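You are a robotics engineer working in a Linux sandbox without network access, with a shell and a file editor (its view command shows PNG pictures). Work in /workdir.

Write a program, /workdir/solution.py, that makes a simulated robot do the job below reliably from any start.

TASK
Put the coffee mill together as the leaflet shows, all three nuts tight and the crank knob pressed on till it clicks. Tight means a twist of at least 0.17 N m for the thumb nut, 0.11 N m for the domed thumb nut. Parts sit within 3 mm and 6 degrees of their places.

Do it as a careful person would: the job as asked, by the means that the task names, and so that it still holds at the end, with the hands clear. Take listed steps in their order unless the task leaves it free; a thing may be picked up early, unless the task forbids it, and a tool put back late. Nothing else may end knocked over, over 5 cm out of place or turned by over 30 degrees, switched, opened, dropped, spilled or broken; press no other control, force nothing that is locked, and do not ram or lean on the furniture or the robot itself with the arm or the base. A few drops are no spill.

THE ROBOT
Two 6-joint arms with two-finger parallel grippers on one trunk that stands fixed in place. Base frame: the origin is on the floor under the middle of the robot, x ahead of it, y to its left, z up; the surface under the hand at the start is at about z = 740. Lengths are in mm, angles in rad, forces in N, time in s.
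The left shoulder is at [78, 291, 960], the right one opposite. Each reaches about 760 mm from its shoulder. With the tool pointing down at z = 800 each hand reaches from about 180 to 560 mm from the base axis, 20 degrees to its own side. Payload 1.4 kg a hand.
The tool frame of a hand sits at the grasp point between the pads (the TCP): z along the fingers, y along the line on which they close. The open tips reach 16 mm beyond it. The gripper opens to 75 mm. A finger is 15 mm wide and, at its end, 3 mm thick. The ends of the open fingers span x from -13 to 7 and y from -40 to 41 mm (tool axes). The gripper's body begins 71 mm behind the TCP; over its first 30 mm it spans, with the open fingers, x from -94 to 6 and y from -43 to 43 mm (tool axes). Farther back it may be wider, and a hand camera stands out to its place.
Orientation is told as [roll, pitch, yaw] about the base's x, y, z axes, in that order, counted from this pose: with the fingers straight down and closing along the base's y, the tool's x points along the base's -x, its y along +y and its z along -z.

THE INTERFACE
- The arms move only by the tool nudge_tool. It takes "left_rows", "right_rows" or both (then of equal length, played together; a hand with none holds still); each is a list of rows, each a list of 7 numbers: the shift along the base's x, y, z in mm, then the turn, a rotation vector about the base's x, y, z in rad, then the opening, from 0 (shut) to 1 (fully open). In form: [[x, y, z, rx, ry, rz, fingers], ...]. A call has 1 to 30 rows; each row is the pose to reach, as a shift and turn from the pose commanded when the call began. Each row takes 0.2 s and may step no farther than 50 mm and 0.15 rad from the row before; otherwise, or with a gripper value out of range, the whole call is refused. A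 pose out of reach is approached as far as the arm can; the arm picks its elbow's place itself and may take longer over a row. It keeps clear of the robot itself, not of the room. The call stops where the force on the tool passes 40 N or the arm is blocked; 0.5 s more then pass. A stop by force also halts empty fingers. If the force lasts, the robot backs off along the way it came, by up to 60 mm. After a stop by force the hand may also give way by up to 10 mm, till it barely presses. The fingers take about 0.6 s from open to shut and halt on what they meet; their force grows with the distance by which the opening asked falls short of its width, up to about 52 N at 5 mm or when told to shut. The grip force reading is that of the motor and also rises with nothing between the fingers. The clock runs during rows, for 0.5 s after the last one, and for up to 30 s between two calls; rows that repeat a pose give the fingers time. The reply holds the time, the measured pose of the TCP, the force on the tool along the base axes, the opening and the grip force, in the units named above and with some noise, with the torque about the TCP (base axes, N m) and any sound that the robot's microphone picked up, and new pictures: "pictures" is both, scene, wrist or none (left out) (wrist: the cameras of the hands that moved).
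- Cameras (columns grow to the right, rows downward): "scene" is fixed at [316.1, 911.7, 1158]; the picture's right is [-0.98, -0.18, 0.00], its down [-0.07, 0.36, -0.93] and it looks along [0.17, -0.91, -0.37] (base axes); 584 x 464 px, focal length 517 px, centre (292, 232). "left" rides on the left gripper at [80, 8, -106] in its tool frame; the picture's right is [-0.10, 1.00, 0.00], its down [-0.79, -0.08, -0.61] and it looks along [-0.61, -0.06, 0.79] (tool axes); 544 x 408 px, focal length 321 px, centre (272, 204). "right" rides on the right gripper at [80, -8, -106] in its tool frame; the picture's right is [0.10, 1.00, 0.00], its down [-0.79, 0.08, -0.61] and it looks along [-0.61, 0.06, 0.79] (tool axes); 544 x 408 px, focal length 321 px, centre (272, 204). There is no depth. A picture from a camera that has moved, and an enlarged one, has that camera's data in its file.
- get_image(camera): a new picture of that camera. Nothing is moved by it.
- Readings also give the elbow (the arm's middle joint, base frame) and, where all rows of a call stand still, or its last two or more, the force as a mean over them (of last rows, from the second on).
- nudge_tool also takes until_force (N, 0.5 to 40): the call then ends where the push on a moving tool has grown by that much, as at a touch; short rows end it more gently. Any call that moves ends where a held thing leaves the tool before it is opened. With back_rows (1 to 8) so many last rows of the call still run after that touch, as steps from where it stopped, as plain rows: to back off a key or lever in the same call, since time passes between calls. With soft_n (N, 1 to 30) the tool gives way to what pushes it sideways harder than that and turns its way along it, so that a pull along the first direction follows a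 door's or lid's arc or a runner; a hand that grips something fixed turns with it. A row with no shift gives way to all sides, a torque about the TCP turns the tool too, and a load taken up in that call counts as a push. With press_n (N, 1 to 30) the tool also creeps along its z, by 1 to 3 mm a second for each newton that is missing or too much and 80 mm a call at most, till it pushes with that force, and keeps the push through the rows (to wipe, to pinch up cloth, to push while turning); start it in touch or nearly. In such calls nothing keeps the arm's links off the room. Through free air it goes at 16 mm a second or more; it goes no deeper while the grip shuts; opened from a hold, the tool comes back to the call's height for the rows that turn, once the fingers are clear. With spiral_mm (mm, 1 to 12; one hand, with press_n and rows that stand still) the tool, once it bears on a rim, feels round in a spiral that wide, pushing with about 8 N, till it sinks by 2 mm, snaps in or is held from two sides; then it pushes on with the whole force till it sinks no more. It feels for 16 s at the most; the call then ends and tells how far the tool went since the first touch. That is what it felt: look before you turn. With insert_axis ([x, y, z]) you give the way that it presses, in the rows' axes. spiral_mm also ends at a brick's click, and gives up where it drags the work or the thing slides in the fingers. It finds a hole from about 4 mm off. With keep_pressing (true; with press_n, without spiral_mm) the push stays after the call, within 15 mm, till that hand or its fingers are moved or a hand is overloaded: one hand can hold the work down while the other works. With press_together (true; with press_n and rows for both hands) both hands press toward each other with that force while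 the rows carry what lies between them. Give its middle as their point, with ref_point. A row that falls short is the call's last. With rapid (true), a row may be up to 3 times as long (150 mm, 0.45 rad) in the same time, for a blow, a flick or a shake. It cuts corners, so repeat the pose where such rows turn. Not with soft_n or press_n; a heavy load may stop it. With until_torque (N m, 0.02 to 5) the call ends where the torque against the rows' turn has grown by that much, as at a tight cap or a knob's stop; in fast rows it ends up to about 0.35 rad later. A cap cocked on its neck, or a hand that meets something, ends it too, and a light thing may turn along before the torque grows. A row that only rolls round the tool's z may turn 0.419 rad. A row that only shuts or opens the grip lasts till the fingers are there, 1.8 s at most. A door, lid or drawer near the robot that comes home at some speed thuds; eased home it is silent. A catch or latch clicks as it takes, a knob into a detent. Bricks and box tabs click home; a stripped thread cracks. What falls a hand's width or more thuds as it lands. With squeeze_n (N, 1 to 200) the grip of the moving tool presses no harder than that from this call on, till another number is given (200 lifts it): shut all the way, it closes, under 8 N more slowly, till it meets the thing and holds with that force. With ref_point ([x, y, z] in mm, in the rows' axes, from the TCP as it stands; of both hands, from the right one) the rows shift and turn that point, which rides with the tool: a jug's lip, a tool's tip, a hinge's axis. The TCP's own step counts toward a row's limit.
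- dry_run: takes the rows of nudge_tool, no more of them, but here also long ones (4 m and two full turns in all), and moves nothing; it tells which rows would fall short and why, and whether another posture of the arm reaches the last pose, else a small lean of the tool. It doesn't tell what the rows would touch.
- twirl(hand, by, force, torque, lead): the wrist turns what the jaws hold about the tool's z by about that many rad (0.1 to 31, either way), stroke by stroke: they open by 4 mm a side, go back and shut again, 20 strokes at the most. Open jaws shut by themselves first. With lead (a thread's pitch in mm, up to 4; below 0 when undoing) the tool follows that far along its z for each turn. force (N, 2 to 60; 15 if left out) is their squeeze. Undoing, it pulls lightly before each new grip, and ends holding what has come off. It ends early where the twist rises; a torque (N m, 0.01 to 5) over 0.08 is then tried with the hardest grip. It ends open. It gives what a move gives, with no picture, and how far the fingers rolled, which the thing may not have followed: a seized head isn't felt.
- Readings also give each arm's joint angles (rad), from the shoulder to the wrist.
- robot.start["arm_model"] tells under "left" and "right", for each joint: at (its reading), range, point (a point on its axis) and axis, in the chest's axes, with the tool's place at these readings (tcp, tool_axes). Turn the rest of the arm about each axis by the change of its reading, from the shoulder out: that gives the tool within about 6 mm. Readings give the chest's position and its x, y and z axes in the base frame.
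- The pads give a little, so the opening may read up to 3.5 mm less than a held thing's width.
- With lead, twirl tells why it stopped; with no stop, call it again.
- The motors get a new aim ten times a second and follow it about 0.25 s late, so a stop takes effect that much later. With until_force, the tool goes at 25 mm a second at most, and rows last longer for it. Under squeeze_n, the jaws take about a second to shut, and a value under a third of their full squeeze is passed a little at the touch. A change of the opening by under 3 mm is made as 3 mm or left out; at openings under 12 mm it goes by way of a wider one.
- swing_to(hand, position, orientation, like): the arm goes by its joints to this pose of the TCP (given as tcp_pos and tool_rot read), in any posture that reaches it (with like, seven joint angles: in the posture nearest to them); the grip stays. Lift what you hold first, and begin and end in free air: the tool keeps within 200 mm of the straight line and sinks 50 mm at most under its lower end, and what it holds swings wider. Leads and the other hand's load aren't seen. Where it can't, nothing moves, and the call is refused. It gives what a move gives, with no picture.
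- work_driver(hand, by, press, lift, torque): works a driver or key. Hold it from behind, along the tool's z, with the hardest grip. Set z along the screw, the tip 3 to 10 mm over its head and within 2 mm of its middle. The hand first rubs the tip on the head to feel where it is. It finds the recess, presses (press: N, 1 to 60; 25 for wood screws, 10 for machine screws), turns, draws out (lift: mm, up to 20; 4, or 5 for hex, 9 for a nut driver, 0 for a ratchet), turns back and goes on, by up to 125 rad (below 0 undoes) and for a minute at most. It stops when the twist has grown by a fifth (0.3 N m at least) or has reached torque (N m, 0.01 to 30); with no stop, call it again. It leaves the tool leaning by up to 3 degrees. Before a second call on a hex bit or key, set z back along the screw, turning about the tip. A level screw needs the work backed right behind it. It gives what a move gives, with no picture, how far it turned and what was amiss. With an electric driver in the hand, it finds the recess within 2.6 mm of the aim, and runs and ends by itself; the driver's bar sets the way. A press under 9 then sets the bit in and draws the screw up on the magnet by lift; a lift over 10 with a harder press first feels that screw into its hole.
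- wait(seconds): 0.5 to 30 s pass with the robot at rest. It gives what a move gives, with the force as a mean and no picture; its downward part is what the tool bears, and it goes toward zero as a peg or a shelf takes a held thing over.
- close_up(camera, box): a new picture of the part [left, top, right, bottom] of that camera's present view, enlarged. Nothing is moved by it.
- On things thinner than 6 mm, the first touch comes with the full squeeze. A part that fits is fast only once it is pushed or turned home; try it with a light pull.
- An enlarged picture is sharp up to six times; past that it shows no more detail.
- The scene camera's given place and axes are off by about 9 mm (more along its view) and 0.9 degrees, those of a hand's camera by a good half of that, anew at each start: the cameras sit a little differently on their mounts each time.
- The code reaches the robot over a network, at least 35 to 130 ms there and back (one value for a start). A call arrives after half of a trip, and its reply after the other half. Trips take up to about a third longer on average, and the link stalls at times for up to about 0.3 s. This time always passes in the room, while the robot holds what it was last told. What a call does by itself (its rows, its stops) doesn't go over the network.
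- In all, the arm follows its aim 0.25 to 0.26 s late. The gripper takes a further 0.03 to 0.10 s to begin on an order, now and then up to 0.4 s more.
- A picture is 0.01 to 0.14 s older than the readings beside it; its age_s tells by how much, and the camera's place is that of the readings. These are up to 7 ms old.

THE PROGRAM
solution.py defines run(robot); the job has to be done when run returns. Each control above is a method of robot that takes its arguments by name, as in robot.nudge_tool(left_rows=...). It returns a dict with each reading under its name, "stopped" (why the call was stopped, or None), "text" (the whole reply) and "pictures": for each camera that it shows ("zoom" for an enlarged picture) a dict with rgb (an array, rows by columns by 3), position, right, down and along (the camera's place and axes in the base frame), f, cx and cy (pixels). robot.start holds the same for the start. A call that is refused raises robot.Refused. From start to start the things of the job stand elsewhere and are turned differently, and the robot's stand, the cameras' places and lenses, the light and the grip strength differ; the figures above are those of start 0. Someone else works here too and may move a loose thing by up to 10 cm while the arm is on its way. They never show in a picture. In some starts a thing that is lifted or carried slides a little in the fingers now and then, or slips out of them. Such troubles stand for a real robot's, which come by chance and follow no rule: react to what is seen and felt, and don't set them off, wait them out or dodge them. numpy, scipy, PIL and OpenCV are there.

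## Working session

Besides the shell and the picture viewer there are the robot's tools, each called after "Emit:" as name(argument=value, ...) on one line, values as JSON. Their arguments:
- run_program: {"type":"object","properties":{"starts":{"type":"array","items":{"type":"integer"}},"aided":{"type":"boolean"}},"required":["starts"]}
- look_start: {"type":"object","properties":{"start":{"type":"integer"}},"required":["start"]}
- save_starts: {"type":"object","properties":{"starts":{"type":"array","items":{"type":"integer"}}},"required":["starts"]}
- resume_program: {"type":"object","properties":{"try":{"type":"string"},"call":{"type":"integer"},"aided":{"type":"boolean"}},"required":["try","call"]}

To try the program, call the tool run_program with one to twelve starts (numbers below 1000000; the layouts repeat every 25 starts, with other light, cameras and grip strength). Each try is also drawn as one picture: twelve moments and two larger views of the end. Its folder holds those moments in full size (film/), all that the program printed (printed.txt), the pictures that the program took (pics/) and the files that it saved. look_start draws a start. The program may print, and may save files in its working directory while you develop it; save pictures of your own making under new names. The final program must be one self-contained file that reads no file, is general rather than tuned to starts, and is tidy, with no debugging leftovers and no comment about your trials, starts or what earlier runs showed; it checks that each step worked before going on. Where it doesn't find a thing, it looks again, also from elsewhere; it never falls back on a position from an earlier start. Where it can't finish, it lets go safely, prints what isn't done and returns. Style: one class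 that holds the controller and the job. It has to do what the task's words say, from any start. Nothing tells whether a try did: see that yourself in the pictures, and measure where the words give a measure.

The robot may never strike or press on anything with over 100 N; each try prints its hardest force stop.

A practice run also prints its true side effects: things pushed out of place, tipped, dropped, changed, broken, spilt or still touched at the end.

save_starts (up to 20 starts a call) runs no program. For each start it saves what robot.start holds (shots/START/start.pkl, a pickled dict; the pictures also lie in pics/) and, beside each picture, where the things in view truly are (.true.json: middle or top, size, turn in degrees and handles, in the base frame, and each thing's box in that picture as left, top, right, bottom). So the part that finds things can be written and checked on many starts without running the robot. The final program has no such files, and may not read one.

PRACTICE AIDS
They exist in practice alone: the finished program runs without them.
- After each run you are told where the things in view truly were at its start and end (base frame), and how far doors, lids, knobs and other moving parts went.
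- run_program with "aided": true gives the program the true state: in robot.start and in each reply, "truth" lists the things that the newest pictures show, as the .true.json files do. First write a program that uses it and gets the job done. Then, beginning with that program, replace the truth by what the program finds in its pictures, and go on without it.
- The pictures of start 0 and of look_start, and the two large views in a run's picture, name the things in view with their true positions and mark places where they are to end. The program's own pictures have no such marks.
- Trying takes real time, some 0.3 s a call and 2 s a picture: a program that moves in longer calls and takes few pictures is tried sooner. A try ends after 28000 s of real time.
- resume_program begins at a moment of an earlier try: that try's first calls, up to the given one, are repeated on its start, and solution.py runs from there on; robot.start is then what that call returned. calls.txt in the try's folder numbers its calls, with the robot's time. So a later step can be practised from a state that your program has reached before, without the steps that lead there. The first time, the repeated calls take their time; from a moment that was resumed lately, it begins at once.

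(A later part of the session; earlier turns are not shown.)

```bash
cd /workdir; cat src/c_xgrip.py src/d_core.py src/e_plan.py
```

```text
# ---------------------------------------------------------------- holding and fitting

def pinch(offset, tip, yaw=0.0, pitch=0.0):
    """The hand's pose, in a thing's frame, with its fingertips on both sides of the point (0, offset, tip)."""
    back = np.interp(pitch / DEG, [10, 30, 38, 47], [7, 2.5, 1, 3])
    rise = max(0.0, -12.5 * math.sin(pitch))
    return standing(0, offset, tip + rise, yaw) @ shift(-back) @ pointing(0, pitch) @ shift(-8, 0, -15.5)


PITCH_HANDICAPS = {-20: 9, 0: 1.5, 13: 0, 25: 3, 35: 7, 41: 9, 47: 11}


def grip_rule(width, tip, offset=0.0, bearings=range(0, 180, 15), spares=(), slack=16):
    """How a thing is held: its width between the pads, the height of their tips, and the grasps that may be used.

    The spares are further places to take it by; only the steep grasps at the others are good for fitting it.
    """
    places = [(width, tip, offset, bearing, 0) for bearing in bearings] + [(*spare, 6) for spare in spares]
    grasps = [Record(pose=turn(2, bearing * DEG) @ pinch(offset, tip, flip, pitch * DEG), width=width,
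                     opening=width + slack, handicap=handicap + extra)
              for pitch, handicap in PITCH_HANDICAPS.items() for width, tip, offset, bearing, extra in places
              for flip in (0, math.pi)]
    return Record(width=width, tip=tip, grasps=grasps, good=np.array([grasp.handicap < 5 for grasp in grasps]))


GRIPS = {'case': grip_rule(43, 81, 43.5, range(0, 360, 90)),
         'drawer': grip_rule(7, 33, -36.5, [0], [(4, 29, 27, 90), (4, 29, 27, -90), (4, 29, 60.2, 0)]),
         'ring': grip_rule(44, 14), 'spindle': grip_rule(10, 64), 'hopper': grip_rule(5, 31, 36.6, range(0, 360, 15), slack=9),
         'nut': grip_rule(22, 13), 'lid': grip_rule(22, 11.5), 'bush': grip_rule(18, 2.5), 'wheel': grip_rule(36, 2),
         'crank': grip_rule(22, 2.5, 0, [0], [(8, 9, CRANK_ARM, -90)]), 'washer': grip_rule(20, -4, 0, range(60, 121, 15)),
         'dome': grip_rule(24, 3), 'knob': grip_rule(31, 14)}


def fitting(host, seat, mouth, turns=24, tilt=0, rest=None, over=None, torque=None):
    """Where a part belongs on the case, and the heights at which it meets its host, is let go and is carried in.

    It fits in so many turns about its axis; one with little play is set on at a tilt (degrees),
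    with the leading edge up if it goes over a peg, and down if it goes into a hole.
    """
    return Record(host=host, seat=shift(*seat), mouth=mouth - seat[2], rest=(rest or seat[2]) - seat[2],
                  over=(over or mouth) - seat[2], turns=np.linspace(0, 2 * math.pi, turns, endpoint=False),
                  tilt=tilt * DEG, torque=torque)


# In the leaflet's order.  The torques are as the wrist reads them, its own friction included.
FITTINGS = {
    'case': fitting(None, (0, 0, 0), 0),
    'drawer': fitting('case', (0, -32, 9), 9, turns=1),
    'ring': fitting('case', (0, 0, 78), 90, tilt=-7),
    'spindle': fitting('case', (0, 0, 60), 102, turns=4, over=112),
    'hopper': fitting('case', (0, 0, 90), 108, turns=2, tilt=8, over=185),
    'first nut': fitting('case', (*STUDS[0], 94), 108, tilt=10, rest=100, torque=0.32),
    'second nut': fitting('case', (*STUDS[1], 94), 108, tilt=10, rest=100, torque=0.32),
    'lid': fitting('spindle', (0, 0, 124), 190),
    'bush': fitting('spindle', (0, 0, 146), 190),
    'wheel': fitting('spindle', (0, 0, 156), 190),
    'crank': fitting('spindle', (0, 0, 164), 190, turns=1, tilt=10),
    'washer': fitting('spindle', (0, 0, 174), 190, tilt=10, rest=178.5),
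    'dome': fitting('spindle', (0, 0, 177.5), 190, tilt=10, rest=184, torque=0.28),
    'knob': fitting('crank', (CRANK_ARM, 0, 170), 185),
}
WEIGHTS = {'case': 7.0, 'drawer': 0.9, 'ring': 1.4, 'spindle': 1.1, 'hopper': 2.6, 'nut': 0.5, 'lid': 2.0,
           'crank': 0.8, 'dome': 0.6}
HOVER = 22
THREAD_TURNS = 6.2
# The drawer's way in: it starts this far out, and the fingers that hold it can follow it this far.
DRAWER_START, DRAWER_END = shift(y=-109), shift(y=-28)
# Poses of the shut fingers on the drawer's knob, leaning away from the case.
DRAWER_KNOB = 0, -64, 21
DRAWER_PUSHES = [turn(0, lean * DEG) @ pinch(0, 0, flip, pitch * DEG)
                 for lean in (20, 35) for pitch in (0, 15, 30) for flip in (0, math.pi)]
# Poses of a level hand at the crank's end: with a finger on each side, and with one above and one below.
CRANK_CAGES = [standing(0, 0, 6, math.pi + side * DEG) @ pointing(0, pitch * DEG) @ shift(-1, 0, -3)
               for pitch in (84, 76, 68) for side in (0, -15, 15, -30, 30)]
KNOB_PINCHES = [standing(1, 0, 20, math.pi + side * DEG) @ pointing(0, 84 * DEG) @ turn(2, roll) @ shift(-1, 0, -12)
                for side in (0, -15, 15, -30, 30, -45, 45, -60, 60) for roll in (-math.pi / 2, math.pi / 2)]
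# Poses, in their frames, from which a hand looks over the case, at a fitted part and along the crank.
PART_VIEWS = [standing(0, 0, height, yaw * DEG) @ shift(-25) @ pointing(0, 13 * DEG)
              for height in (85, 130, 170) for yaw in range(0, 360, 40)]
CASE_VIEWS = [standing(0, 0, 215, yaw * DEG) @ shift(-35) @ pointing() for yaw in (90, 110, 70)]
CRANK_VIEWS = [shift(25, 0, 85) @ pointing(yaw * DEG, pitch * DEG)
               for yaw in (0, 20, 40, 60, 80, 100) for pitch in (10, 25)]
# What has to be free round the case while the drawer goes in, and while the mill is built.
DOCK_ZONE = [box(-91, 91, -91, 91, -1e3, 1e3), box(-48, 48, -215, 0, -1e3, 1e3)]
SITE_ZONE = [box(-103, 103, -103, 103, -1e3, 1e3), box(-40, 40, -130, 0, -1e3, 1e3)]


def in_zone(zone, pose, points, margin=0.0):
    local = carry(inverse(pose), points)
    return np.any([inside(solid, local, margin) for solid in zone], axis=0)


def drawn_out(gap):
    """The drawer's pose, against its seat, when it stands so far out; from half way on it droops over the sill."""
    droop = min(2.7 / max(95 - gap, 1), 0.12) * np.clip((gap - 35) / 10, 0, 1)
    return shift(y=-33) @ turn(0, droop) @ shift(y=33 - gap)


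def lift_from(pose):
    """The poses that a thing passes when it is taken from here or set down here."""
    return [raised(pose, 50), raised(pose, 5)]


def ways_in(name, site):
    """For each turn in which a part fits, the poses that it passes on its way on to a case at the site."""
    rule = FITTINGS[name]
    passed = ([raised(DRAWER_START, 45), DRAWER_START, DRAWER_END] if name == 'drawer'
              else [shift(z=rule.over + HOVER + 5), shift(z=rule.rest + 5)])
    return [[site @ rule.seat @ turn(2, spin) @ pose for pose in passed] for spin in rule.turns]


def crank_end(pose):
    return standing(*carry(pose, (CRANK_ARM, 0, 0)), yaw_of(pose))


# ---------------------------------------------------------------- the controller and the job

class Setback(Exception):
    """A step did not work out."""


class MillBuilder:
    def __init__(self, robot):
        self.robot = robot
        self.arms = [self.make_arm(side, sign) for side, sign in (('left', 1), ('right', -1))]
        self.things = {}
        self.bench = None
        self.back = math.inf
        self.sites = {}
        self.disturbed = False
        self.setbacks = 0
        self.shyness = 0.0
        self.dice = np.random.default_rng(0)
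        self.take_readings(robot.start)
        for arm in self.arms:
            arm.aim = arm.readings.copy()
            arm.asked = arm.opening

    def make_arm(self, side, sign):
        start = self.robot.start
        foot = np.add(start['arm_model'][side]['point'][0], start['chest position'])
        return Record(side=side, sign=sign, foot=shift(foot[0], foot[1], start['chest position'][2]),
                      mount=inverse(tool_pose(start, side)) @ camera_pose(start['pictures'][side]),
                      calibration=CALIBRATION_MEAN.copy(), push=np.zeros(6), doubt=np.full(6, 0.002 ** 2), fingers=None,
                      weight=0.0, sag=np.zeros(6), held=None, grasp=None, grip=None, origin=None, retreat=None)

    # ------------------------------------------------------------ talking to the robot

    def call(self, control, **arguments):
        try:
            reply = getattr(self.robot, control)(**arguments)
        except self.robot.Refused as refusal:
            raise Setback(f'{control} was refused: {refusal}') from None
        self.take_readings(reply)
        return reply

    def take_readings(self, reply):
        for arm in self.arms:
            if f'{arm.side}_tcp_pos' in reply:
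                arm.readings = joint_angles(arm.foot, tool_pose(reply, arm.side))[0]
                arm.opening = reply[f'{arm.side}_opening']
                arm.twist = reply[f'{arm.side}_wrist_torque'][2]

    def angles(self, arm):
        return link_angles(arm, arm.readings, arm.push)

    def hand(self, arm, angles=None):
        """The hand's true pose, as far as the calibration knows it."""
        return joint_frames(true_foot(arm), self.angles(arm) if angles is None else angles)[-1]

    def solve(self, arm, pose):
        return joint_angles(true_foot(arm), pose)

    def other(self, arm):
        return self.arms[arm is self.arms[0]]

    # ------------------------------------------------------------ moving

    def drive(self, arm, path, opening=None, touching=False, rest=1, **options):
        """Lead the links through a list of joint angles, allowing for friction and backlash."""
        opening = arm.asked if opening is None else opening
        last, aim, aims = self.angles(arm), arm.aim, []
        origin, push, way = arm.readings.copy(), arm.push.copy(), np.zeros(6)
        expected, pace = arm.readings, 0.0
        for target in path:
            moving = np.abs(target - last) > 2e-4
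            back = moving & (np.sign(target - last) == -way)
            origin[back], push[back] = expected[back], way[back]
            way = np.where(moving, np.sign(target - last), way)
            pace = max(0.6 * pace, np.abs(target - last).max())
            last = np.where(moving, target, last)
            expected = np.where(moving, target - arm.calibration[5:11] + way * PLAY, expected)
            goal = np.where(moving, expected + joint_leads(target, way), aim)
            step = twist_between(joint_frames(arm.foot, aim)[-1], joint_frames(arm.foot, goal)[-1])
            count = 1 + int(max(length(step[:3]) / 46, length(step[3:]) / 0.14) / (3 if options.get('rapid') else 1))
            aims += [aim + (goal - aim) * (i + 1) / count for i in range(count)]
            aim = goal
        aims += aims[-1:] * rest
        for first in range(0, len(aims), 30):
            reply = self.send(arm, aims[first:first + 30], opening, **options)
        moved = arm.readings - origin
        arm.push = np.clip(push + moved / np.maximum(PLAY, 1e-4), -1, 1)
        arm.doubt = arm.doubt + 0.0005 ** 2 + (0.004 * min(1, np.abs(moved[1:5]).max())) ** 2
        if not touching:
            gain = (np.abs(moved) > 0.006) * arm.doubt / (arm.doubt + (0.003 + 0.1 * pace) ** 2)
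            arm.aim, arm.doubt = arm.aim + gain * (arm.readings - expected), arm.doubt * (1 - gain)
        return reply

    def sag(self, arm, aim):
        """How far the weight that the hand bears bends each joint."""
        frames = joint_frames(arm.foot, aim)
        middle = carry(frames[-1] @ arm.grasp, arm.held.shape.middle) if arm.held else np.zeros(3)
        return arm.weight * joint_effects(frames, middle)[2] / STIFFNESS

    def send(self, arm, aims, opening, **options):
        start = joint_frames(arm.foot, arm.aim + arm.sag)[-1]
        rows = [twist_between(start, joint_frames(arm.foot, aim + self.sag(arm, aim))[-1]).tolist()
                + [float(min(opening / 75, 1))] for aim in aims]
        reply = self.call('nudge_tool', **{f'{arm.side}_rows': rows}, **options)
        arm.aim, arm.sag, arm.asked = aims[-1], self.sag(arm, aims[-1]), opening
        if reply['stopped'] or 'out of reach' in reply['text'] or 'would meet' in reply['text']:
            arm.aim, arm.doubt = arm.readings - arm.sag, arm.doubt + 0.015 ** 2
            self.shyness += 9 * ("the robot's body" in reply['text'])
            raise Setback(reply['stopped'] or f'the {arm.side} arm fell short')
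        return reply

    def bear(self, arm, weight):
        """Take up or give up a weight; the aim is less sure after that."""
        change, arm.weight = abs(weight - arm.weight), weight
        arm.doubt = arm.doubt + (0.002 + 0.001 * change) ** 2
        self.send(arm, [arm.aim] * (3 if change > 2 else 1), arm.asked)

    def line(self, arm, start, end, pace):
        """Joint angles along the straight way between two poses of the hand, or None if out of reach."""
        twist = twist_between(start, end)
        count = 1 + int(max(length(twist[:3]) / pace, length(twist[3:]) / 0.1))
        solved = [self.solve(arm, displaced(start, twist * (i + 1) / count)) for i in range(count)]
        return [angles for angles, _ in solved] if min(room for _, room in solved) > -0.01 else None

    def go(self, arm, goal, pace, **options):
        """Move the hand straight to the goal, by `pace` mm a row."""
        path = self.line(arm, self.hand(arm), goal, pace)
        if path is None:
            raise Setback(f'the {arm.side} hand cannot reach its goal')
        return self.drive(arm, path, **options)

    def arrive(self, arm, goal):
        """Go slowly to a goal nearby, and make up for what the joints' friction leaves of the way."""
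        aim = goal
        for _ in range(3):
            self.go(arm, aim, 4)
            miss = (goal - self.hand(arm))[:3, 3]
            if abs(miss[2]) < 2 and length(miss[:2]) < 3:
                return
            aim = shift(*0.6 * miss) @ aim

    def follow(self, arm, poses, **options):
        solved = [self.solve(arm, pose) for pose in poses]
        if min(room for _, room in solved) < -0.01:
            raise Setback(f'the {arm.side} hand cannot reach its goal')
        return self.drive(arm, [angles for angles, _ in solved], **options)

    def grip(self, arm, opening, **options):
        return self.send(arm, [arm.aim], opening, **options)

    # ------------------------------------------------------------ what is known of the things

    def add(self, name, pose):
        kind = name.split()[-1]
        self.things[name] = Record(name=name, kind=kind, shape=SHAPES[kind], pose=pose, host=None, seat=None,
                                   lost=False, fitted=False, done=False, turned=0.0, decoys=[])
        return self.things[name]

    def put(self, thing, pose, host=None):
        """Note where a thing is, and on what; whatever rides on it goes along."""
        thing.pose, thing.host = pose, host
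        thing.seat = inverse(host.pose) @ pose if host else None
        for rider in self.things.values():
            if rider.host is thing:
                self.put(rider, pose @ rider.seat, thing)

    def lose(self, thing):
        thing.lost = self.disturbed = True
        thing.fitted = False
        thing.decoys.append(thing.pose[:2, 3].copy())
        self.put(thing, thing.pose)

    def doubts(self, thing, pose):
        """How often a thing has been missed at this place."""
        return sum(length(pose[:2, 3] - decoy) < 12 for decoy in thing.decoys)

    def parts(self):
        return [self.things[name] for name in FITTINGS]

    def family(self, thing):
        """The thing and all that rides on it."""
        return [thing] + [member for rider in self.things.values() if rider.host is thing
                          for member in self.family(rider)]

    def body(self, thing):
        return [(member.shape, inverse(thing.pose) @ member.pose) for member in self.family(thing)]

    def scenery(self, *left_out):
        """The (shape, pose) of everything but the families of the given things."""
        for arm in self.arms:
            if arm.held:
                self.put(arm.held, self.hand(arm) @ arm.grasp)
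        names = {member.name for thing in left_out for member in self.family(thing)}
        return [(thing.shape, thing.pose) for thing in self.things.values() if thing.name not in names]

    def loose(self):
        """The things that stand on the table by themselves."""
        return [thing for thing in self.things.values()
                if thing.host is None and not any(arm.held is thing for arm in self.arms)]

    # ------------------------------------------------------------ keeping clear

    def cloud(self, *left_out):
        """Points on all things but the given ones."""
        return np.concatenate([np.zeros((1, 3))] + [carry(pose, shape.skin) for shape, pose in self.scenery(*left_out)])

    def partner_cloud(self, arm):
        partner = self.other(arm)
        return carry(self.hand(partner), hand_wires(round(partner.opening), True))

    def leaflet_distance(self, points):
        """The leaflet leans back from just behind the farthest part."""
        return ((self.back - points[:, 0]) * math.cos(25 * DEG) + (points[:, 2] - TABLE) * math.sin(25 * DEG)).min()

    def clearance(self, arm, pose, opening, cloud):
        """How far the hand stays from the cloud, the table, the leaflet and the robot; -1 where it cannot go."""
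        angles, room = self.solve(arm, pose)
        if room < 0.04:
            return -1.0
        hulls, wires = hand_hulls(round(opening)), hand_wires(round(opening), False)
        read = joint_frames(arm.foot, angles - arm.calibration[5:11])[-1]
        body = math.inf if read[0, 3] > 420 else min(body_distance(carry(read, wires)) - 9,
                                                     body_distance(carry(read, [(87, 9 * arm.sign, -124)])) - 25)
        if body < self.shyness:
            return -1.0
        corners = np.concatenate([hull.corners for hull in hulls])
        outer = carry(pose, corners)
        bulk = outer[corners[:, 2] < -30]
        return min(hull_distance(hulls, carry(inverse(pose), within(cloud, outer, AMPLE))), bulk[:, 2].min() - TABLE,
                   self.leaflet_distance(bulk), body - self.shyness)

    def load_clearance(self, arm, pose, tree):
        """How far the held thing stays from the points of the tree and from the rest; -1 if it leans too far."""
        if arm.held is None:
            return AMPLE
        pose = pose @ arm.grasp
        if arm.held.kind == 'case' and lean_of(pose) > 12 * DEG:
            return -1.0
        skin = np.concatenate([carry(pose @ place, shape.skin[::3]) for shape, place in self.body(arm.held)])
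        return min(tree.query(skin, distance_upper_bound=AMPLE)[0].min(), skin[:, 2].min() - TABLE,
                   body_distance(skin), self.leaflet_distance(skin), AMPLE)

    def routes(self, arm, start, goal):
        """Ways between two sets of joint angles, the lowest first: up, across and down."""
        def lifted(angles, height):
            pose = self.hand(arm, angles)
            for rise in np.arange(height, 0, -10):
                path = self.line(arm, pose, raised(pose, rise), 15)
                if path and self.solve(arm, raised(pose, rise))[1] > 0.05:
                    return [angles] + path
            return [angles]

        def between(a, b):
            return list(np.linspace(a, b, 2 + int(np.abs(b - a).max() / 0.04)))[1:]

        heights = (0, 40, 80, 130, 190)
        ups, downs = {h: lifted(start, h) for h in heights}, {h: lifted(goal, h)[::-1] for h in heights}
        options = [(up + down + 900 * swing, up, down, swing) for up in heights for down in heights
                   for swing in (0, 0.12, 0.25, 0.4)]
        for _, up, down, swing in sorted(options):
            first, last = ups[up], downs[down]
            a, b = first[-1] - swing * np.eye(6)[1], last[0] - swing * np.eye(6)[1]
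            yield first + between(first[-1], a) + between(a, b) + between(b, last[0]) + last[1:]
            straight = None if swing else self.line(arm, self.hand(arm, a), self.hand(arm, b), 15)
            if straight:
                yield first + straight + last[1:]

    def travel(self, arm, goal, opening=None, **options):
        """Move the hand, with what it holds, to the goal by a way that keeps clear of everything."""
        opening = arm.asked if opening is None else opening
        width = arm.opening if arm.held else opening
        cloud = np.r_[self.cloud(*[arm.held] if arm.held else []), self.partner_cloud(arm)]
        tree = cKDTree(cloud)
        start, (end, _) = self.angles(arm), self.solve(arm, goal)
        known = {}

        def free(angles):
            key = angles.round(3).tobytes()
            if key not in known:
                pose = self.hand(arm, angles)
                known[key] = pose[:3, 3], min(self.clearance(arm, pose, width, cloud),
                                              self.load_clearance(arm, pose, tree))
            return known[key]

        def safe(angles, margin):
            position, room = free(angles)
            return room >= min(margin, *[max(min(gap, 0), gap - 2) + 0.2 * max(0.0, length(position - place) - 30)
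                                         for place, gap in (free(start), free(end))])

        for margin in (22, 12, 6) if free(end)[1] >= 0 else ():
            for path in self.routes(arm, start, end):
                if all(safe(angles, margin) for angles in path[::4] + path):
                    return self.drive(arm, self.thinned(arm, path), opening, **options)
        raise Setback(f'no clear way for the {arm.side} hand')

    def thinned(self, arm, path):
        """As few of the path's steps as keep the hand's pace moderate."""
        kept, last = [], self.hand(arm, path[0])
        for angles in path[1:-1]:
            pose = self.hand(arm, angles)
            step = twist_between(last, pose)
            if length(step[:3]) > 22 or length(step[3:]) > 0.075:
                kept.append(angles)
                last = pose
        last = kept[-1] if kept else path[0]
        return kept + [last + (path[-1] - last) * share for share in (0.55, 0.85, 1)]

    def park(self, arm):
        place = shift(240, 430 * arm.sign, 985) @ pointing(0.5 * arm.sign, 0.1)
        if length(self.hand(arm)[:3, 3] - place[:3, 3]) > 40:
            self.travel(arm, place)
```

```bash
cd /workdir; cat src/g_carry.py
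```

```text
    # ------------------------------------------------------------ choosing grasps and places

    def ease(self, arm, pose, opening, cloud):
        """How well a pose of the hand suits the arm and keeps off the cloud; -inf if it will not do."""
        angles, room = self.solve(arm, pose)
        blind = behind_platform(np.r_[pose[:2, 3], TABLE], carry(pose, arm.mount[:3, 3])) and pose[2, 3] < 850
        gap = self.clearance(arm, pose, opening, cloud) if room > 0.07 and not blind else -1
        return min(gap, 12) + 20 * min(room, 0.3) - abs(angles[5]) if gap >= 4 else -math.inf

    def judge(self, thing, cloud):
        """A function that rates each arm with each grasp for a list of the thing's poses, on top of earlier ratings."""
        grasps, known = GRIPS[thing.kind].grasps, {}

        def worst(arm, grasp, poses):
            least = math.inf
            for pose in poses:
                hand = pose @ grasp.pose
                key = arm.side, (hand.round(2) + 0.0).tobytes()
                if key not in known:
                    known[key] = self.ease(arm, hand, grasp.opening, cloud)
                least = min(least, known[key])
                if least == -math.inf:
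                    break
            return least - grasp.handicap / 2

        def rate(poses, earlier=0.0):
            ratings = np.zeros((2, len(grasps))) + earlier
            for side, index in zip(*np.nonzero(ratings > -math.inf)):
                ratings[side, index] += worst(self.arms[side], grasps[index], poses)
            return ratings

        return rate

    def choose(self, scores):
        """The index of the best score, or None; after setbacks, good scores take turns."""
        scores = np.asarray(scores)
        scores = scores + self.dice.normal(size=scores.shape) * min(self.setbacks, 2)
        return np.unravel_index(scores.argmax(), scores.shape) if scores.max() > -math.inf else None

    def foreseen(self, name, site):
        """Points on all that will be about when a part is due, if the case stands at the site by then."""
        earlier = [self.things[other] for other in list(FITTINGS)[:list(FITTINGS).index(name)]]
        return np.concatenate([self.cloud(self.things[name], *earlier)]
                              + [carry(site @ FITTINGS[other.name].seat, other.shape.skin) for other in earlier])

    def prospects(self, thing, site):
        """The ratings for taking a part when it is due, and those for then fitting it in each of its turns."""
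        judge = self.judge(thing, self.foreseen(thing.name, site))
        taking = judge(lift_from(upright(thing.pose)))
        return taking, np.array([judge(way, taking) for way in ways_in(thing.name, site)])

    def site_for(self, thing):
        """Where the case will stand when the part is due."""
        return self.sites.get('dock' if thing.name == 'drawer' else 'site', upright(self.things['case'].pose))

    def free_places(self, thing):
        """For each of the free spots out of the case's way, the handiest first, a thing's poses there."""
        shape, tree = thing.shape, cKDTree(self.cloud(thing)[:, :2])
        turns = np.array([turn(2, yaw) @ shift(*-shape.middle[:2]) for yaw in FITTINGS['case'].turns])
        spots = level_grid(WHOLE_TABLE, TABLE, 12).reshape(-1, 3)
        inner = min((shape.high - shape.low)[:2]) / 2
        spots = spots[(self.on_bench(spots) > 0) & (tree.query(spots[:, :2])[0] > inner + 12)]
        rims = spots[:, None, None] + [carry(pose, shape.outline) for pose in turns]
        gaps = np.where((self.on_bench(rims) > -25) & (rims[..., 0] > 182) & (rims[..., 0] < self.back - 10),
                        tree.query(rims[..., :2])[0], 0)
        for name, zone in (('dock', DOCK_ZONE[:1] if thing.name == 'drawer' else DOCK_ZONE), ('site', SITE_ZONE)):
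            if name in self.sites and not (name == 'site' and thing.name == 'drawer'):
                gaps[in_zone(zone, self.sites[name], rims, 4)] = 0
        gaps = gaps.min(2)
        reach = np.linalg.norm((spots - self.arms[0].foot[:3, 3])[:, :2], axis=1)
        costs = (np.maximum(reach - 400, 0) + 0.3 * np.linalg.norm(spots - thing.pose[:3, 3], axis=1)
                 - 4 * np.minimum(gaps.max(1), 45))
        kept = []
        for index in np.argsort(costs):
            if gaps[index].max() > 14 and all(length(spots[index] - spot) > 30 for spot in kept):
                kept.append(spots[index])
                yield shift(*spots[index]) @ turns[gaps[index] > 14]

    def on_bench(self, points):
        """How far inside the stretch of table that the parts were found on the points lie."""
        return -(points[..., :2] @ self.bench[:, :2].T + self.bench[:, 2]).max(-1)

    def easiest(self, arm, ways, opening, cloud):
        """The index of the best of several ways, each a list of hand poses; early ones are preferred."""
        index = self.choose([min(self.ease(arm, pose, opening, cloud) for pose in way) - 0.25 * rank
                             for rank, way in enumerate(ways)])
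        return index and index[0]

    # ------------------------------------------------------------ carrying

    def holding(self, arm, pose):
        """The hand's pose that puts the held thing at this one."""
        return pose @ inverse(arm.grasp)

    def withdraw(self, arm):
        """Leave a tight place by the way that was noted on going in."""
        if arm.retreat is not None:
            retreat, arm.retreat = arm.retreat, None
            self.go(arm, retreat, 8)

    def grips(self, arm, width):
        return max(1.5, width - 6) < arm.opening < width + 4

    def pick(self, arm, thing, grasp):
        self.park(self.other(arm))
        planned = upright(thing.pose)
        self.travel(arm, raised(planned @ grasp.pose, 45), grasp.opening)
        self.review(arm)
        self.locate(arm, thing, recheck=thing.kind in ('hopper', 'crank') and thing.host is None)
        pose = upright(thing.pose)
        if abs(wrapped(yaw_of(pose) - yaw_of(planned))) > 0.3:
            raise Setback(f'the {thing.name} lies the other way round')
        goal = raised(pose @ grasp.pose, 0 if thing.host else max(0.0, 0.5 - GRIPS[thing.kind].tip))
        arm.retreat = raised(goal, 45)
        self.go(arm, raised(goal, 20), 8)
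        self.arrive(arm, goal)
        self.grip(arm, 0, squeeze_n=200)
        if not self.grips(arm, grasp.width):
            self.grip(arm, grasp.opening)
            raise Setback(f'the fingers missed the {thing.name}')
        arm.held, arm.grip, arm.origin = thing, grasp, (pose, thing.host)
        arm.grasp = inverse(self.hand(arm)) @ pose
        arm.retreat = shift(max(0.0, 180 - carry(pose, thing.shape.outline)[:, 0].min())) @ arm.retreat
        self.bear(arm, sum(WEIGHTS.get(member.kind, 0.1) for member in self.family(thing)))
        self.withdraw(arm)
        self.sight_held(arm)

    def let_go(self, arm, pose, host=None, lift=45):
        """Open the fingers on a thing that now stands at this pose, and lift the hand off it."""
        self.bear(arm, 0.0)
        thing, arm.held, arm.retreat = arm.held, None, raised(self.hand(arm), lift)
        self.put(thing, pose, host)
        self.grip(arm, arm.grip.opening)
        self.withdraw(arm)

    def set_down(self, arm, pose, host=None):
        thing = arm.held
        self.travel(arm, self.holding(arm, raised(pose, 40)))
        with contextlib.suppress(Setback):
            self.sight_held(arm)
        arm.retreat = self.hand(arm)
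        self.go(arm, self.holding(arm, raised(pose, 8)), 8)
        self.go(arm, self.holding(arm, raised(pose, -4 if thing.kind == 'case' else -2)), 3, touching=True)
        self.let_go(arm, pose, host)
        self.locate(arm, thing)

    def plan_relay(self, thing):
        """The arm, the grasp and a free spot from which a part can then be fitted with a steep hand; or None."""
        rule, site = GRIPS[thing.kind], self.site_for(thing)
        now, later = self.judge(thing, self.cloud(thing)), self.judge(thing, self.foreseen(thing.name, site))
        taking = now(lift_from(upright(thing.pose)))
        onward = np.max([later(way, np.where(rule.good, 0, -math.inf)) for way in ways_in(thing.name, site)], 0)
        options = []
        for tried, poses in enumerate(self.free_places(thing)):
            if len(options) == 4 or options and tried > 10:
                break
            if any(scores.max() > -math.inf and length((poses[0] - arm.foot)[:2, 3]) < 620
                   for arm, scores in zip(self.arms, taking)):
                seconds = [later(lift_from(pose), onward).max() for pose in poses]
                scores = np.array([now(lift_from(pose), taking + second) for pose, second in zip(poses, seconds)])
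                index = self.choose(scores)
                if index:
                    options.append((scores[index] - 1.5 * len(options), poses[index[0]], *index[1:]))
        if options:
            _, pose, side, grasp = max(options, key=lambda option: option[0])
            return self.arms[side], rule.grasps[grasp], pose

    def relay(self, thing):
        plan = self.plan_relay(thing)
        if plan is None:
            raise Setback(f'there is no free spot for the {thing.name}')
        arm, grasp, pose = plan
        self.pick(arm, thing, grasp)
        self.set_down(arm, pose)

    def fetch(self, thing):
        """Pick a part up so that it can be fitted; returns the arm and the part's turn on its seat."""
        rule = GRIPS[thing.kind]
        for relayed in (False, True):
            scores = self.prospects(thing, upright(self.things['case'].pose))[1]
            if relayed or thing.host or self.setbacks % 2 or scores[..., rule.good].max() > -math.inf:
                index = self.choose(scores)
                if index:
                    self.pick(self.arms[index[1]], thing, rule.grasps[index[2]])
                    return self.arms[index[1]], FITTINGS[thing.name].turns[index[0]]
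            if relayed or thing.host:
                raise Setback(f'neither hand can take the {thing.name} to its seat')
            self.relay(thing)

    # ------------------------------------------------------------ standing the case where both hands can work

    def in_the_way(self, pose, zone):
        return [thing for thing in self.loose() if thing.name != 'case'
                and in_zone(zone, pose, carry(thing.pose, thing.shape.outline)).any()]

    def movable(self):
        """The names of the loose parts that a hand can take as things are."""
        return {thing.name for thing in self.loose() if thing.kind in GRIPS
                and self.judge(thing, self.cloud(thing))(lift_from(upright(thing.pose))).max() > -math.inf}

    def rank_places(self, places, zone, movable, cleared=()):
        """Of the (cost, pose) places, those that the case could get, by their cost with the clearing added."""
        ranked = []
        for cost, pose in places:
            if pose is self.things['case'].pose or (self.on_bench(pose[:3, 3]) > 25
                                                    and carry(pose, SHAPES['case'].outline)[:, 0].max() < self.back):
                things = self.in_the_way(pose, zone)
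                if zone is DOCK_ZONE:
                    things = [thing for thing in things
                              if thing.name != 'drawer' or thing in self.in_the_way(pose, zone[:1])]
                if all(thing.name in movable for thing in things):
                    cost += sum(0.7 + (thing.shape.reach / 45) ** 2 for thing in things if thing.name not in cleared)
                    ranked.append((cost + 0.3 * self.setbacks * self.dice.random(), pose))
        return [upright(pose) for _, pose in sorted(ranked, key=lambda place: place[0])]

    def case_move(self, start, goal, zone):
        """The ratings for carrying the case between two poses, once the zone at the goal is cleared."""
        case = self.things['case']
        if self.same_place(start, goal):
            return np.zeros(1)
        judge = self.judge(case, self.cloud(case, *self.in_the_way(goal, zone)))
        return judge([raised(start, 60), raised(start, 5), raised(goal, 60), raised(goal, 5)])

    def same_place(self, a, b):
        return length((a - b)[:2, 3]) < 6 and abs(wrapped(yaw_of(a) - yaw_of(b))) < 3 * DEG

    def site_flaws(self, site, movable, enough):
        """How many steps could not be done with the case at the site; the count stops once it is enough."""
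        case, seat = self.things['case'], FITTINGS['drawer'].seat
        cloud = np.r_[self.cloud(*self.parts()), carry(site, case.shape.skin)]
        end = crank_end(site @ FITTINGS['crank'].seat @ turn(1, 6 * DEG))
        flaws = 2 * sum(self.easiest(self.arms[1], [[end @ pose, end @ pose @ shift(z=-50)] for pose in poses],
                                     opening, cloud) is None for poses, opening in ((CRANK_CAGES, 50), (KNOB_PINCHES, 70)))
        flaws += 0.5 * (self.push_for(site @ seat, np.eye(4), cloud) is None)
        if flaws < enough and self.things['drawer'].host:
            flaws += 9 * (self.case_move(upright(case.pose), site, SITE_ZONE).max() == -math.inf)
        for thing in self.parts():
            if flaws < enough and thing.name not in movable | {'case', 'drawer'} and not thing.lost:
                taking, giving = self.prospects(thing, site)
                flaws += (giving if thing.host else taking).max() == -math.inf
        return flaws

    def choose_site(self, movable):
        """A pose for the case at which the left hand reaches the spindle's top and the right hand the crank."""
        case = self.things['case']

        def strain(pose):
            left, right = (length((pose - arm.foot)[:2, 3]) for arm in self.arms)
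            return max((left - 335) / 42, (right - 520) / 60, abs(wrapped(yaw_of(pose) + 110 * DEG)) / 0.55, 0)

        poses = [standing(x, y, TABLE, yaw * DEG) for x in range(320, 441, 12) for y in range(50, 221, 12)
                 for yaw in range(-134, -85, 8)]
        places = [(strain(pose) ** 2 + (pose is not case.pose), pose) for pose in poses + [case.pose]
                  if strain(pose) < 1]
        tried, best, least = [], None, 9
        for site in self.rank_places(places, SITE_ZONE, movable):
            if least and len(tried) < 25 and all(
                    length(twist_between(site, other) * (1, 1, 1, 0, 0, 120)) > 25 for other in tried):
                tried.append(site)
                flaws = self.site_flaws(site, movable, least)
                if flaws < least:
                    best, least = site, flaws
        if best is None:
            raise Setback('there is no place for the case that both hands reach')
        return best

    def choose_dock(self, site, movable):
        """A pose for the case, on its way to the site, at which the drawer can be put in."""
        case, drawer = self.things['case'], self.things['drawer']
        places = [(0, case.pose), (0.2, site)] + [
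            (1.2 + length((x, y)) / 200, standing(*near[:2, 3] + (x, y), TABLE, yaw * DEG))
            for near in (case.pose, site) for x in range(-60, 61, 20) for y in range(-60, 61, 20)
            for yaw in range(0, 360, 15)]
        cleared = {thing.name for thing in self.in_the_way(site, SITE_ZONE)} - {'drawer'}
        for dock in self.rank_places(places, DOCK_ZONE, movable, cleared):
            cloud = np.r_[self.cloud(case, drawer, *self.in_the_way(dock, DOCK_ZONE)), carry(dock, case.shape.skin)]
            giving = self.judge(drawer, cloud)(ways_in('drawer', dock)[0], np.where(GRIPS['drawer'].good, 0, -math.inf))
            if (giving.max() > -math.inf and self.push_for(dock @ FITTINGS['drawer'].seat, DRAWER_END, cloud)
                    and self.case_move(upright(case.pose), dock, DOCK_ZONE).max() > -math.inf
                    and self.case_move(dock, site, SITE_ZONE).max() > -math.inf and self.drawer_reaches(dock, site)):
                return dock
        raise Setback('there is no place for the case with room for the drawer')

    def drawer_reaches(self, dock, site):
        """Whether the drawer can be brought to a case at the dock, if need be by way of a free spot."""
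        case, drawer = self.things['case'], self.things['drawer']
        self.sites = {'site': site, 'dock': dock}
        if drawer in self.in_the_way(dock, DOCK_ZONE[:1]):
            return self.plan_relay(drawer) is not None
        now, case.pose = case.pose, dock
        reaches = (self.prospects(drawer, dock)[1][..., GRIPS['drawer'].good].max() > -math.inf
                   or self.plan_relay(drawer) is not None)
        case.pose = now
        return reaches

    def stand_case(self, goal, zone, things):
        """Put the given things out of the way, and the case at the goal."""
        case = self.things['case']
        for thing in things:
            self.relay(thing)
        if not self.same_place(case.pose, goal):
            index = self.choose(self.case_move(upright(case.pose), goal, zone))
            if index is None:
                raise Setback('neither hand can carry the case')
            self.pick(self.arms[index[0]], case, GRIPS['case'].grasps[index[1]])
            self.set_down(self.arms[index[0]], goal)

    def dock_case(self):
        movable = self.movable()
        site = self.choose_site(movable)
        dock = self.choose_dock(site, movable)
        under = self.in_the_way(dock, DOCK_ZONE[:1])
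        self.stand_case(dock, DOCK_ZONE, [thing for thing in self.in_the_way(dock, DOCK_ZONE)
                                          if thing.name != 'drawer' or thing in under])

    def settle_case(self):
        """Stand the case at its site, having moved the parts that would be under it or hard to get at."""
        movable = self.movable()
        site = self.choose_site(movable)
        self.sites = {'site': site}
        near = self.in_the_way(site, SITE_ZONE)
        self.stand_case(site, SITE_ZONE, [
            thing for thing in self.loose() if thing in near or thing.name in movable - {'case'}
            and self.judge(thing, self.foreseen(thing.name, site))(lift_from(upright(thing.pose))).max() == -math.inf])
        self.sites = {}
```

```bash
cd /workdir; cat src/h_fit.py
```

```text
    # ------------------------------------------------------------ the drawer

    def put_drawer_in(self):
        """Rest a corner on the sill, lead it in and against the jamb, straighten the drawer, and push it on loosely."""
        case, drawer, seat = self.things['case'], self.things['drawer'], FITTINGS['drawer'].seat
        self.dock_case()
        arm, _ = self.fetch(drawer)

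        def at(depth, aside=0.0, yaw=0.0, height=-1.5):
            back = standing(aside, 62 + depth, height, yaw * DEG) @ shift(y=-62)
            return self.holding(arm, case.pose @ seat @ DRAWER_START @ back)

        self.travel(arm, at(0, height=45))
        for side in (1, -1, 1):
            self.sight_held(arm)
            self.locate(arm, case)
            arm.retreat = at(-4, height=8)
            self.go(arm, at(7.5, -3 * side, 7 * side, 9), 6)
            for depth, aside, yaw, height in ((7.5, -3, 7, -1.5), (14.5, -3, 7, -1.5), (14.5, 3, 7, -1.5),
                                              (15.5, 2.5, 0, -1.5), (42, 0, 0, 0)):
                self.go(arm, at(depth, aside * side, yaw * side, height), 2, touching=True)
            self.locate(arm, case, 30)
            arm.retreat = at(-4, height=8)
            depth = self.offset(arm, case.pose @ seat @ DRAWER_START)[1]
            if depth > 27:
                self.bear(arm, 0.0)
                self.go(arm, at(depth, height=-4), 4, opening=arm.grip.width + 8, touching=True, rest=3)
                self.go(arm, at(depth + 25, height=1), 3, touching=True)
                self.go(arm, at((DRAWER_END - DRAWER_START)[1, 3] + 8, height=2), 3, touching=True)
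                self.go(arm, at((DRAWER_END - DRAWER_START)[1, 3], height=2), 3, touching=True)
                self.let_go(arm, case.pose @ seat @ DRAWER_END, case)
                self.sight_drawer(arm)
                return
            self.withdraw(arm)
        raise Setback('the drawer does not go into the case')

    def sight_drawer(self, arm):
        """See where the case is, and how far the drawer stands out of it."""
        case, drawer, seat = self.things['case'], self.things['drawer'], FITTINGS['drawer'].seat
        pose = self.sight(arm, case, 30)
        if pose is not None:
            self.put(case, pose)
        pose = self.sight_among(arm, drawer, [case.pose @ seat @ drawn_out(gap) for gap in range(0, 81, 4)],
                                (1, 3, 1, 0.02, 0.005, 0.015))
        if pose is not None:
            self.put(drawer, case.pose @ seat @ drawn_out(max(0.0, -(inverse(case.pose @ seat) @ pose)[1, 3])), case)
        self.locate(arm, case, 30)
        return -(drawer.seat - seat)[1, 3]

    def push_for(self, home, start, cloud):
        """The arm and the pose of its fingers that best push the drawer from `start` to its home, or None."""
        ways = [[place @ shift(*DRAWER_KNOB) @ pose for place in (raised(home @ start @ shift(y=-12), 45),
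                                                                  home @ start @ shift(y=-12), home)]
                for pose in DRAWER_PUSHES]
        for arm in self.arms:
            index = self.easiest(arm, ways, 0, cloud)
            if index is not None:
                return arm, DRAWER_PUSHES[index]

    def shut_drawer(self):
        """Push the drawer home by its knob, unless it shows shut."""
        case, drawer, seat = self.things['case'], self.things['drawer'], FITTINGS['drawer'].seat
        gap = -(drawer.seat - seat)[1, 3]
        push = self.push_for(upright(case.pose) @ seat, shift(y=-gap), self.cloud(drawer))
        if push is None:
            raise Setback('neither hand can push the drawer')
        arm, pose = push

        def at(gap):
            return shift(*carry(case.pose @ seat, carry(drawn_out(gap), DRAWER_KNOB))) @ turn(2, yaw_of(case.pose)) @ pose

        self.park(self.other(arm))
        self.travel(arm, raised(at(gap + 12), 45), 0)
        for _ in range(3):
            gap = self.sight_drawer(arm)
            if gap < 1.2:
                return
            self.travel(arm, raised(at(gap + 12), 40))
            arm.retreat = raised(at(gap + 12), 45)
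            self.go(arm, at(gap + 12), 6)
            self.follow(arm, [raised(at(out), 1) for out in np.arange(gap + 10, -8, -2.5)], touching=True, rest=2)
            self.put(drawer, case.pose @ seat, case)
            self.go(arm, at(12), 4)
            arm.retreat = raised(at(12), 45)
            self.withdraw(arm)
        raise Setback('the drawer does not shut')

    # ------------------------------------------------------------ setting a part on its seat

    def sight_mill(self, arm, thing):
        """The pose of the case or of a fitted part, as close looks from the case upward show it."""
        if thing.host is None:
            self.locate(arm, thing)
            return thing.pose
        base = self.sight_mill(arm, thing.host)
        if thing.kind == 'crank':
            return self.sight_crank(arm, base)
        pose = self.sight(arm, thing, 5)
        if pose is None:
            return thing.pose
        if not self.things['crank'].host:
            self.put(thing, thing.host.pose @ standing(*thing.seat[:3, 3], yaw_of(inverse(thing.host.pose) @ pose)), thing.host)
        return pose

    def sight_crank(self, arm, spindle):
        """See how the crank, and the spindle with it, has swung, and how it droops."""
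        crank = self.things['crank']
        hub, droop = spindle @ shift(*crank.seat[:3, 3]), turn(1, lean_of(crank.seat))
        for sweep in (np.arange(-18, 19, 3), np.arange(21, 340, 3)):
            pose = self.sight_among(arm, crank, [hub @ turn(2, yaw_of(crank.seat) + angle * DEG) @ droop for angle in sweep],
                                    (1.5, 1.5, 1.5, 0.03, 0.04, 0.04))
            if pose is not None:
                self.put(crank.host, crank.host.pose @ turn(2, yaw_of(pose) - yaw_of(crank.pose)), crank.host.host)
                self.put(crank, crank.host.pose @ standing(*crank.seat[:3, 3], yaw_of(crank.seat))
                         @ turn(1, np.clip(-pose[2, 0], 0, 0.18)), crank.host)
                return pose
        raise Setback('the crank does not show')

    def look_down(self, thing, views):
        """See the mill with the empty left hand, from the best of the poses in the thing's frame."""
        left, right = self.arms
        index = self.easiest(left, [[upright(thing.pose) @ view] for view in views], 70, self.cloud())
        self.park(right)
        self.travel(left, upright(thing.pose) @ views[index or 0], 70)
        self.sight_mill(left, thing)

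    def offset(self, arm, pose):
        """Where the held thing is, in the frame of a pose."""
        return (inverse(pose) @ self.hand(arm) @ arm.grasp)[:3, 3]

    def slide_on(self, arm, mouth, way, tilt):
        """Set the held part tilted on its peg, slide it till the hole catches, and stand it up; tells if it sank."""
        def at(height, along, share=1.0):
            lean = Rotation.from_rotvec(np.cross(way, (0, 0, tilt * share))).as_matrix()
            return self.holding(arm, mouth @ placed(way * along + (0, 0, height), lean))

        self.go(arm, at(10, -5), 6)
        self.go(arm, at(3, -3), 3)
        for above, height in ((3, -2), (-2, -4), (-4, -6)):
            self.follow(arm, [at((above + height) / 2, -3), at(height, -3)], touching=True)
            top = self.offset(arm, mouth)[2]
            if top > height + 1.2:
                break
        for near, far in ((-3, 5), (5, 10), (10, 15)):
            self.follow(arm, [at(height, along) for along in np.linspace(near, far, 6)[1:]], touching=True)
            place = self.offset(arm, mouth)
            if place @ way > 0.5 or place[2] < top - 1.5:
                break
        caught = place @ way + 3
        self.follow(arm, [at(height - 2 * share, far + (caught - far) * share, 1 - share)
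                          for share in np.linspace(0, 1, 8)[1:]], touching=True)
        self.follow(arm, [at(height - 2 - 2 * share, caught - 4 * share, 0) for share in (1 / 3, 2 / 3, 1)],
                    touching=True)
        return self.offset(arm, mouth)[2] < np.clip(top, -1.5, 1) - 2.5

    def enter(self, arm, mouth, trial):
        """Start the held part on its host, if need be by sliding it on; tells whether that may have worked."""
        tilt = FITTINGS[arm.held.name].tilt or (10 * DEG if trial and arm.held.kind != 'spindle' else 0)
        way = np.r_[STUDS[0][1], -STUDS[0][0], 0] if arm.held.kind == 'hopper' else inverse(arm.grasp)[:3, 1] * (1, 1, 0)
        mouth = mouth @ shift(*np.cross(way, (0, 0, (0, 0, 1.5, -1.5, 3, -3)[trial])) / length(way))
        cloud = self.cloud(arm.held)
        for sign in ((1, -1), (-1, 1))[trial % 2] if tilt else ():
            way = sign * way / length(way)
            leaning = mouth @ placed((0, 0, 0), Rotation.from_rotvec(np.cross(way, (0, 0, tilt))).as_matrix())
            if all(self.clearance(arm, self.holding(arm, raised(leaning, height)), arm.opening, cloud) > 2
                   for height in (0, 10)):
                return self.slide_on(arm, mouth, way, tilt)
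            way = sign * way
        self.go(arm, self.holding(arm, mouth @ shift(z=4)), 4)
        return True

    def lower(self, arm, goal, twist):
        """Lower the held part to the goal, circling and twisting it where it sticks; tells if it got there."""
        def height():
            return self.offset(arm, goal)[2]

        before = math.inf
        while 2 < height() < before - 2:
            before = height()
            aim = max(-2, before - 9)
            self.go(arm, self.holding(arm, goal @ shift(z=aim)), 3, touching=True)
            for radius in (2, 3.5):
                if height() > max(aim + 3.5, 2):
                    press = min(aim + 3, height() - 4)
                    self.follow(arm, [self.holding(arm, goal @ standing(
                        radius * math.cos(angle), radius * math.sin(angle), press, twist * math.sin(0.62 * angle)))
                        for angle in np.arange(12) * 1.12] + [self.holding(arm, goal @ shift(z=press))], touching=True)
        place = self.offset(arm, goal)
        return place[2] < 3.5 and length(place[:2]) < 4.5

    def caught(self, arm):
        """Whether the held nut has started on its thread: then it does not follow a light pull."""
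        start = self.hand(arm)
        self.go(arm, raised(start, 9), 3, touching=True, rest=2)
        if self.hand(arm)[2, 3] > start[2, 3] + 3.5:
            return False
        self.go(arm, start, 3, touching=True)
        return True

    def fit(self, thing):
        """Fetch a part, set it on its seat, and see that it is there."""
        rule = FITTINGS[thing.name]
        host = self.things[rule.host]
        seat = inverse(FITTINGS[rule.host].seat) @ rule.seat
        if thing.kind == 'hopper':
            self.look_down(host, CASE_VIEWS)
        arm, spin = self.fetch(thing)
        self.travel(arm, self.holding(arm, host.pose @ seat @ standing(0, 0, rule.over + HOVER, spin)))
        way_out = self.hand(arm)
        if rule.over > rule.mouth:
            self.go(arm, raised(way_out, rule.mouth - rule.over), 10)
        for trial in range(6):
            arm.retreat = way_out
            self.sight_held(arm)
            goal = self.sight_mill(arm, host) @ seat @ turn(2, spin)
            arm.retreat = self.holding(arm, goal @ shift(z=rule.mouth + HOVER))
            twist = {'crank': 0.1 + 0.1 * trial, 'hopper': 0.015}.get(thing.kind, 0.0)
            if (self.enter(arm, goal @ shift(z=rule.mouth), trial) and self.lower(arm, goal @ shift(z=rule.rest), twist)
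                    or rule.torque and self.caught(arm)):
                break
            self.withdraw(arm)
        else:
            arm.retreat = way_out
            raise Setback(f'the {thing.name} does not go on')
        thing.turned, thing.fitted = 0.0, True
        settled = shift(z=rule.rest) if rule.torque else turn(1, 8 * DEG) if thing.kind == 'crank' else np.eye(4)
        self.let_go(arm, host.pose @ seat @ settled, host, max(45, rule.over + HOVER - rule.rest))
        self.confirm(arm, thing)

    def rise(self, arm, thing):
        """How far above its supposed place a part shows on the mill; None if it does not show."""
        place = self.sight_mill(arm, thing.host) @ thing.seat
        pose = self.sight(arm, thing, 4)
        if pose is None or length((pose - place)[:3, 3]) > 4.5:
            pose = self.sight_among(arm, thing, [raised(place, z) for z in np.arange(-6, FITTINGS[thing.name].mouth + 4, 3)],
                                    (1.5, 1.5, 2, 0.05, 0.05, 0.05))
        return None if pose is None else (pose - place)[2, 3]

    def confirm(self, arm, thing):
        """See that a part sits on the mill; one that has stuck on the way down will be fitted anew."""
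        rise = self.rise(arm, thing)
        if rise is None or rise > 4.5:
            self.look_down(thing, PART_VIEWS)
            rise = self.rise(self.arms[0], thing)
        if rise is None:
            self.lose(thing)
            raise Setback(f'the {thing.name} does not show on the mill')
        if rise > 4.5:
            thing.done, thing.fitted = False, thing.turned > 0
            self.put(thing, raised(thing.pose, 0 if thing.fitted else rise), thing.host)
            raise Setback(f'the {thing.name} sits too high')

    # ------------------------------------------------------------ the nuts

    def free_arc(self, arm, poses, opening, cloud):
        """The widest range of yaws through which the open hand can turn about the poses' axis."""
        pose = poses[0]
        swing = math.atan2(*(pose - arm.foot)[1::-1, 3]) - yaw_of(pose)
        yaws = swing + np.arange(-2.2, 2.2, 0.05)
        grasp = pinch(0, 0)
        free = [all(self.clearance(arm, pose @ turn(2, yaw) @ grasp, opening, cloud) > 3 and
                    self.solve(arm, pose @ turn(2, yaw) @ grasp)[1] > 0.1 for pose in poses) for yaw in yaws]
        runs = [[yaw for yaw, _ in run] for good, run in itertools.groupby(zip(yaws, free), lambda pair: pair[1]) if good]
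        run = max(runs, key=len, default=[])
        if len(run) < 12:
            raise Setback('the hand has no room to turn')
        return run[0], run[-1]

    def tighten(self, thing):
        """Run a nut down its thread stroke by stroke, and draw it tight with the hardest grip."""
        arm, rule, grip = self.arms[0], FITTINGS[thing.name], GRIPS[thing.kind]
        opening, seat = grip.width + 12, inverse(FITTINGS[rule.host].seat) @ rule.seat

        def level(axis):
            """The place of the fingertips, which follow the nut down."""
            return standing(*carry(axis, (0, 0, grip.tip + rule.rest * max(0, 1 - thing.turned / THREAD_TURNS))))

        def arc(start, end, press=0.0):
            return [raised(level(axis), -press) @ pinch(0, 0, yaw)
                    for yaw in np.linspace(start, end, 2 + int(abs(end - start) / 0.25))[1:]]

        if thing.kind == 'dome':
            self.take_crank(CRANK_CAGES, 50)
            self.grip(self.arms[1], 24)
        else:
            self.park(self.arms[1])
        axis = thing.host.pose @ seat
        low, high = self.free_arc(arm, [standing(*carry(axis, (0, 0, grip.tip + z))) for z in (3, 35)], opening,
                                  np.r_[self.cloud(thing), self.partner_cloud(arm)])
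        self.travel(arm, raised(level(axis), 28) @ pinch(0, 0, high), opening)
        axis = self.sight_mill(arm, thing.host) @ seat
        arm.retreat = raised(level(axis), 28) @ pinch(0, 0, high)
        self.arrive(arm, level(axis) @ pinch(0, 0, high))
        seated, limit = False, max(thing.turned + 2, THREAD_TURNS + 1.5)
        while not thing.done:
            hard = seated or thing.turned > limit
            self.grip(arm, 0, squeeze_n=200 if hard else 30)
            if not self.grips(arm, grip.width):
                raise Setback(f'the {thing.name} is not between the fingers')
            yaw, end, enough = high, max(low, high - 0.7) if hard else low, rule.torque if hard else 0.18
            while yaw > end and (yaw == high or arm.twist < enough):
                step = min(yaw - end, 0.04 if hard else max(0.6, (THREAD_TURNS - 0.8 - thing.turned) * 2 * math.pi))
                self.follow(arm, arc(yaw, yaw - step, 1.2), touching=True, rest=3 if hard else 2, rapid=True)
                yaw, thing.turned = yaw - step - 1e-9, thing.turned + step / (2 * math.pi)
            seated, thing.done = arm.twist > 0.18, hard and arm.twist >= enough
            self.grip(arm, opening)
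            if hard and not seated and thing.turned > limit:
                raise Setback(f'the {thing.name} does not draw tight')
            self.follow(arm, arc(yaw, high), rapid=True)
        self.put(thing, thing.host.pose @ seat, thing.host)
        self.withdraw(arm)
        if thing.kind == 'dome':
            self.grip(self.arms[1], 50)
            self.withdraw(self.arms[1])
        self.confirm(arm, thing)

    # ------------------------------------------------------------ the crank and its knob

    def take_crank(self, poses, opening):
        """Bring the right hand's open fingers round the crank's end from the side."""
        arm, crank = self.arms[1], self.things['crank']
        end = crank_end(crank.pose)
        index = self.easiest(arm, [[end @ pose, end @ pose @ shift(z=-50)] for pose in poses], opening,
                             np.r_[self.cloud(crank), self.partner_cloud(arm)])
        if index is None:
            raise Setback('the right hand cannot reach the crank')
        self.travel(arm, end @ poses[index] @ shift(z=-50), opening)
        goal = crank_end(self.sight_mill(arm, crank)) @ poses[index]
        arm.retreat = goal @ shift(z=-50)
        self.go(arm, goal @ shift(z=-30), 8)
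        self.go(arm, goal, 5)

    def crank_error(self):
        return wrapped(yaw_of(self.things['crank'].pose) - yaw_of(self.things['case'].pose))

    def press_knob(self):
        """Squeeze the knob and the crank together till they click, and point the crank as the leaflet shows."""
        left, right, knob, crank = *self.arms, self.things['knob'], self.things['crank']
        for _ in range(3):
            self.look_down(crank, CRANK_VIEWS)
            error = self.crank_error()
            if knob.done and abs(error) < 3 * DEG:
                return
            self.park(left)
            self.take_crank(KNOB_PINCHES, 70)
            for squeeze in (15, 25, 35, 200):
                knob.done |= 'snap' in (self.grip(right, 0, squeeze_n=squeeze).get('heard') or '')
                if knob.done:
                    break
            if right.opening < 30:
                raise Setback('the knob is not on the crank')
            if abs(error) > 1.5 * DEG:
                hub, hand = standing(*crank.pose[:3, 3]), self.hand(right)
                swings = [hub @ turn(2, -error * share) @ inverse(hub)
                          for share in np.linspace(0, 1, 3 + int(abs(error) / 0.03))[1:]]
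                self.follow(right, [swing @ hand for swing in swings], touching=True)
                right.retreat = swings[-1] @ right.retreat
                self.put(crank.host, swings[-1] @ crank.host.pose, crank.host.host)
            self.grip(right, 70)
            self.withdraw(right)
        raise Setback('the knob does not click, or the crank does not stay pointed')
```

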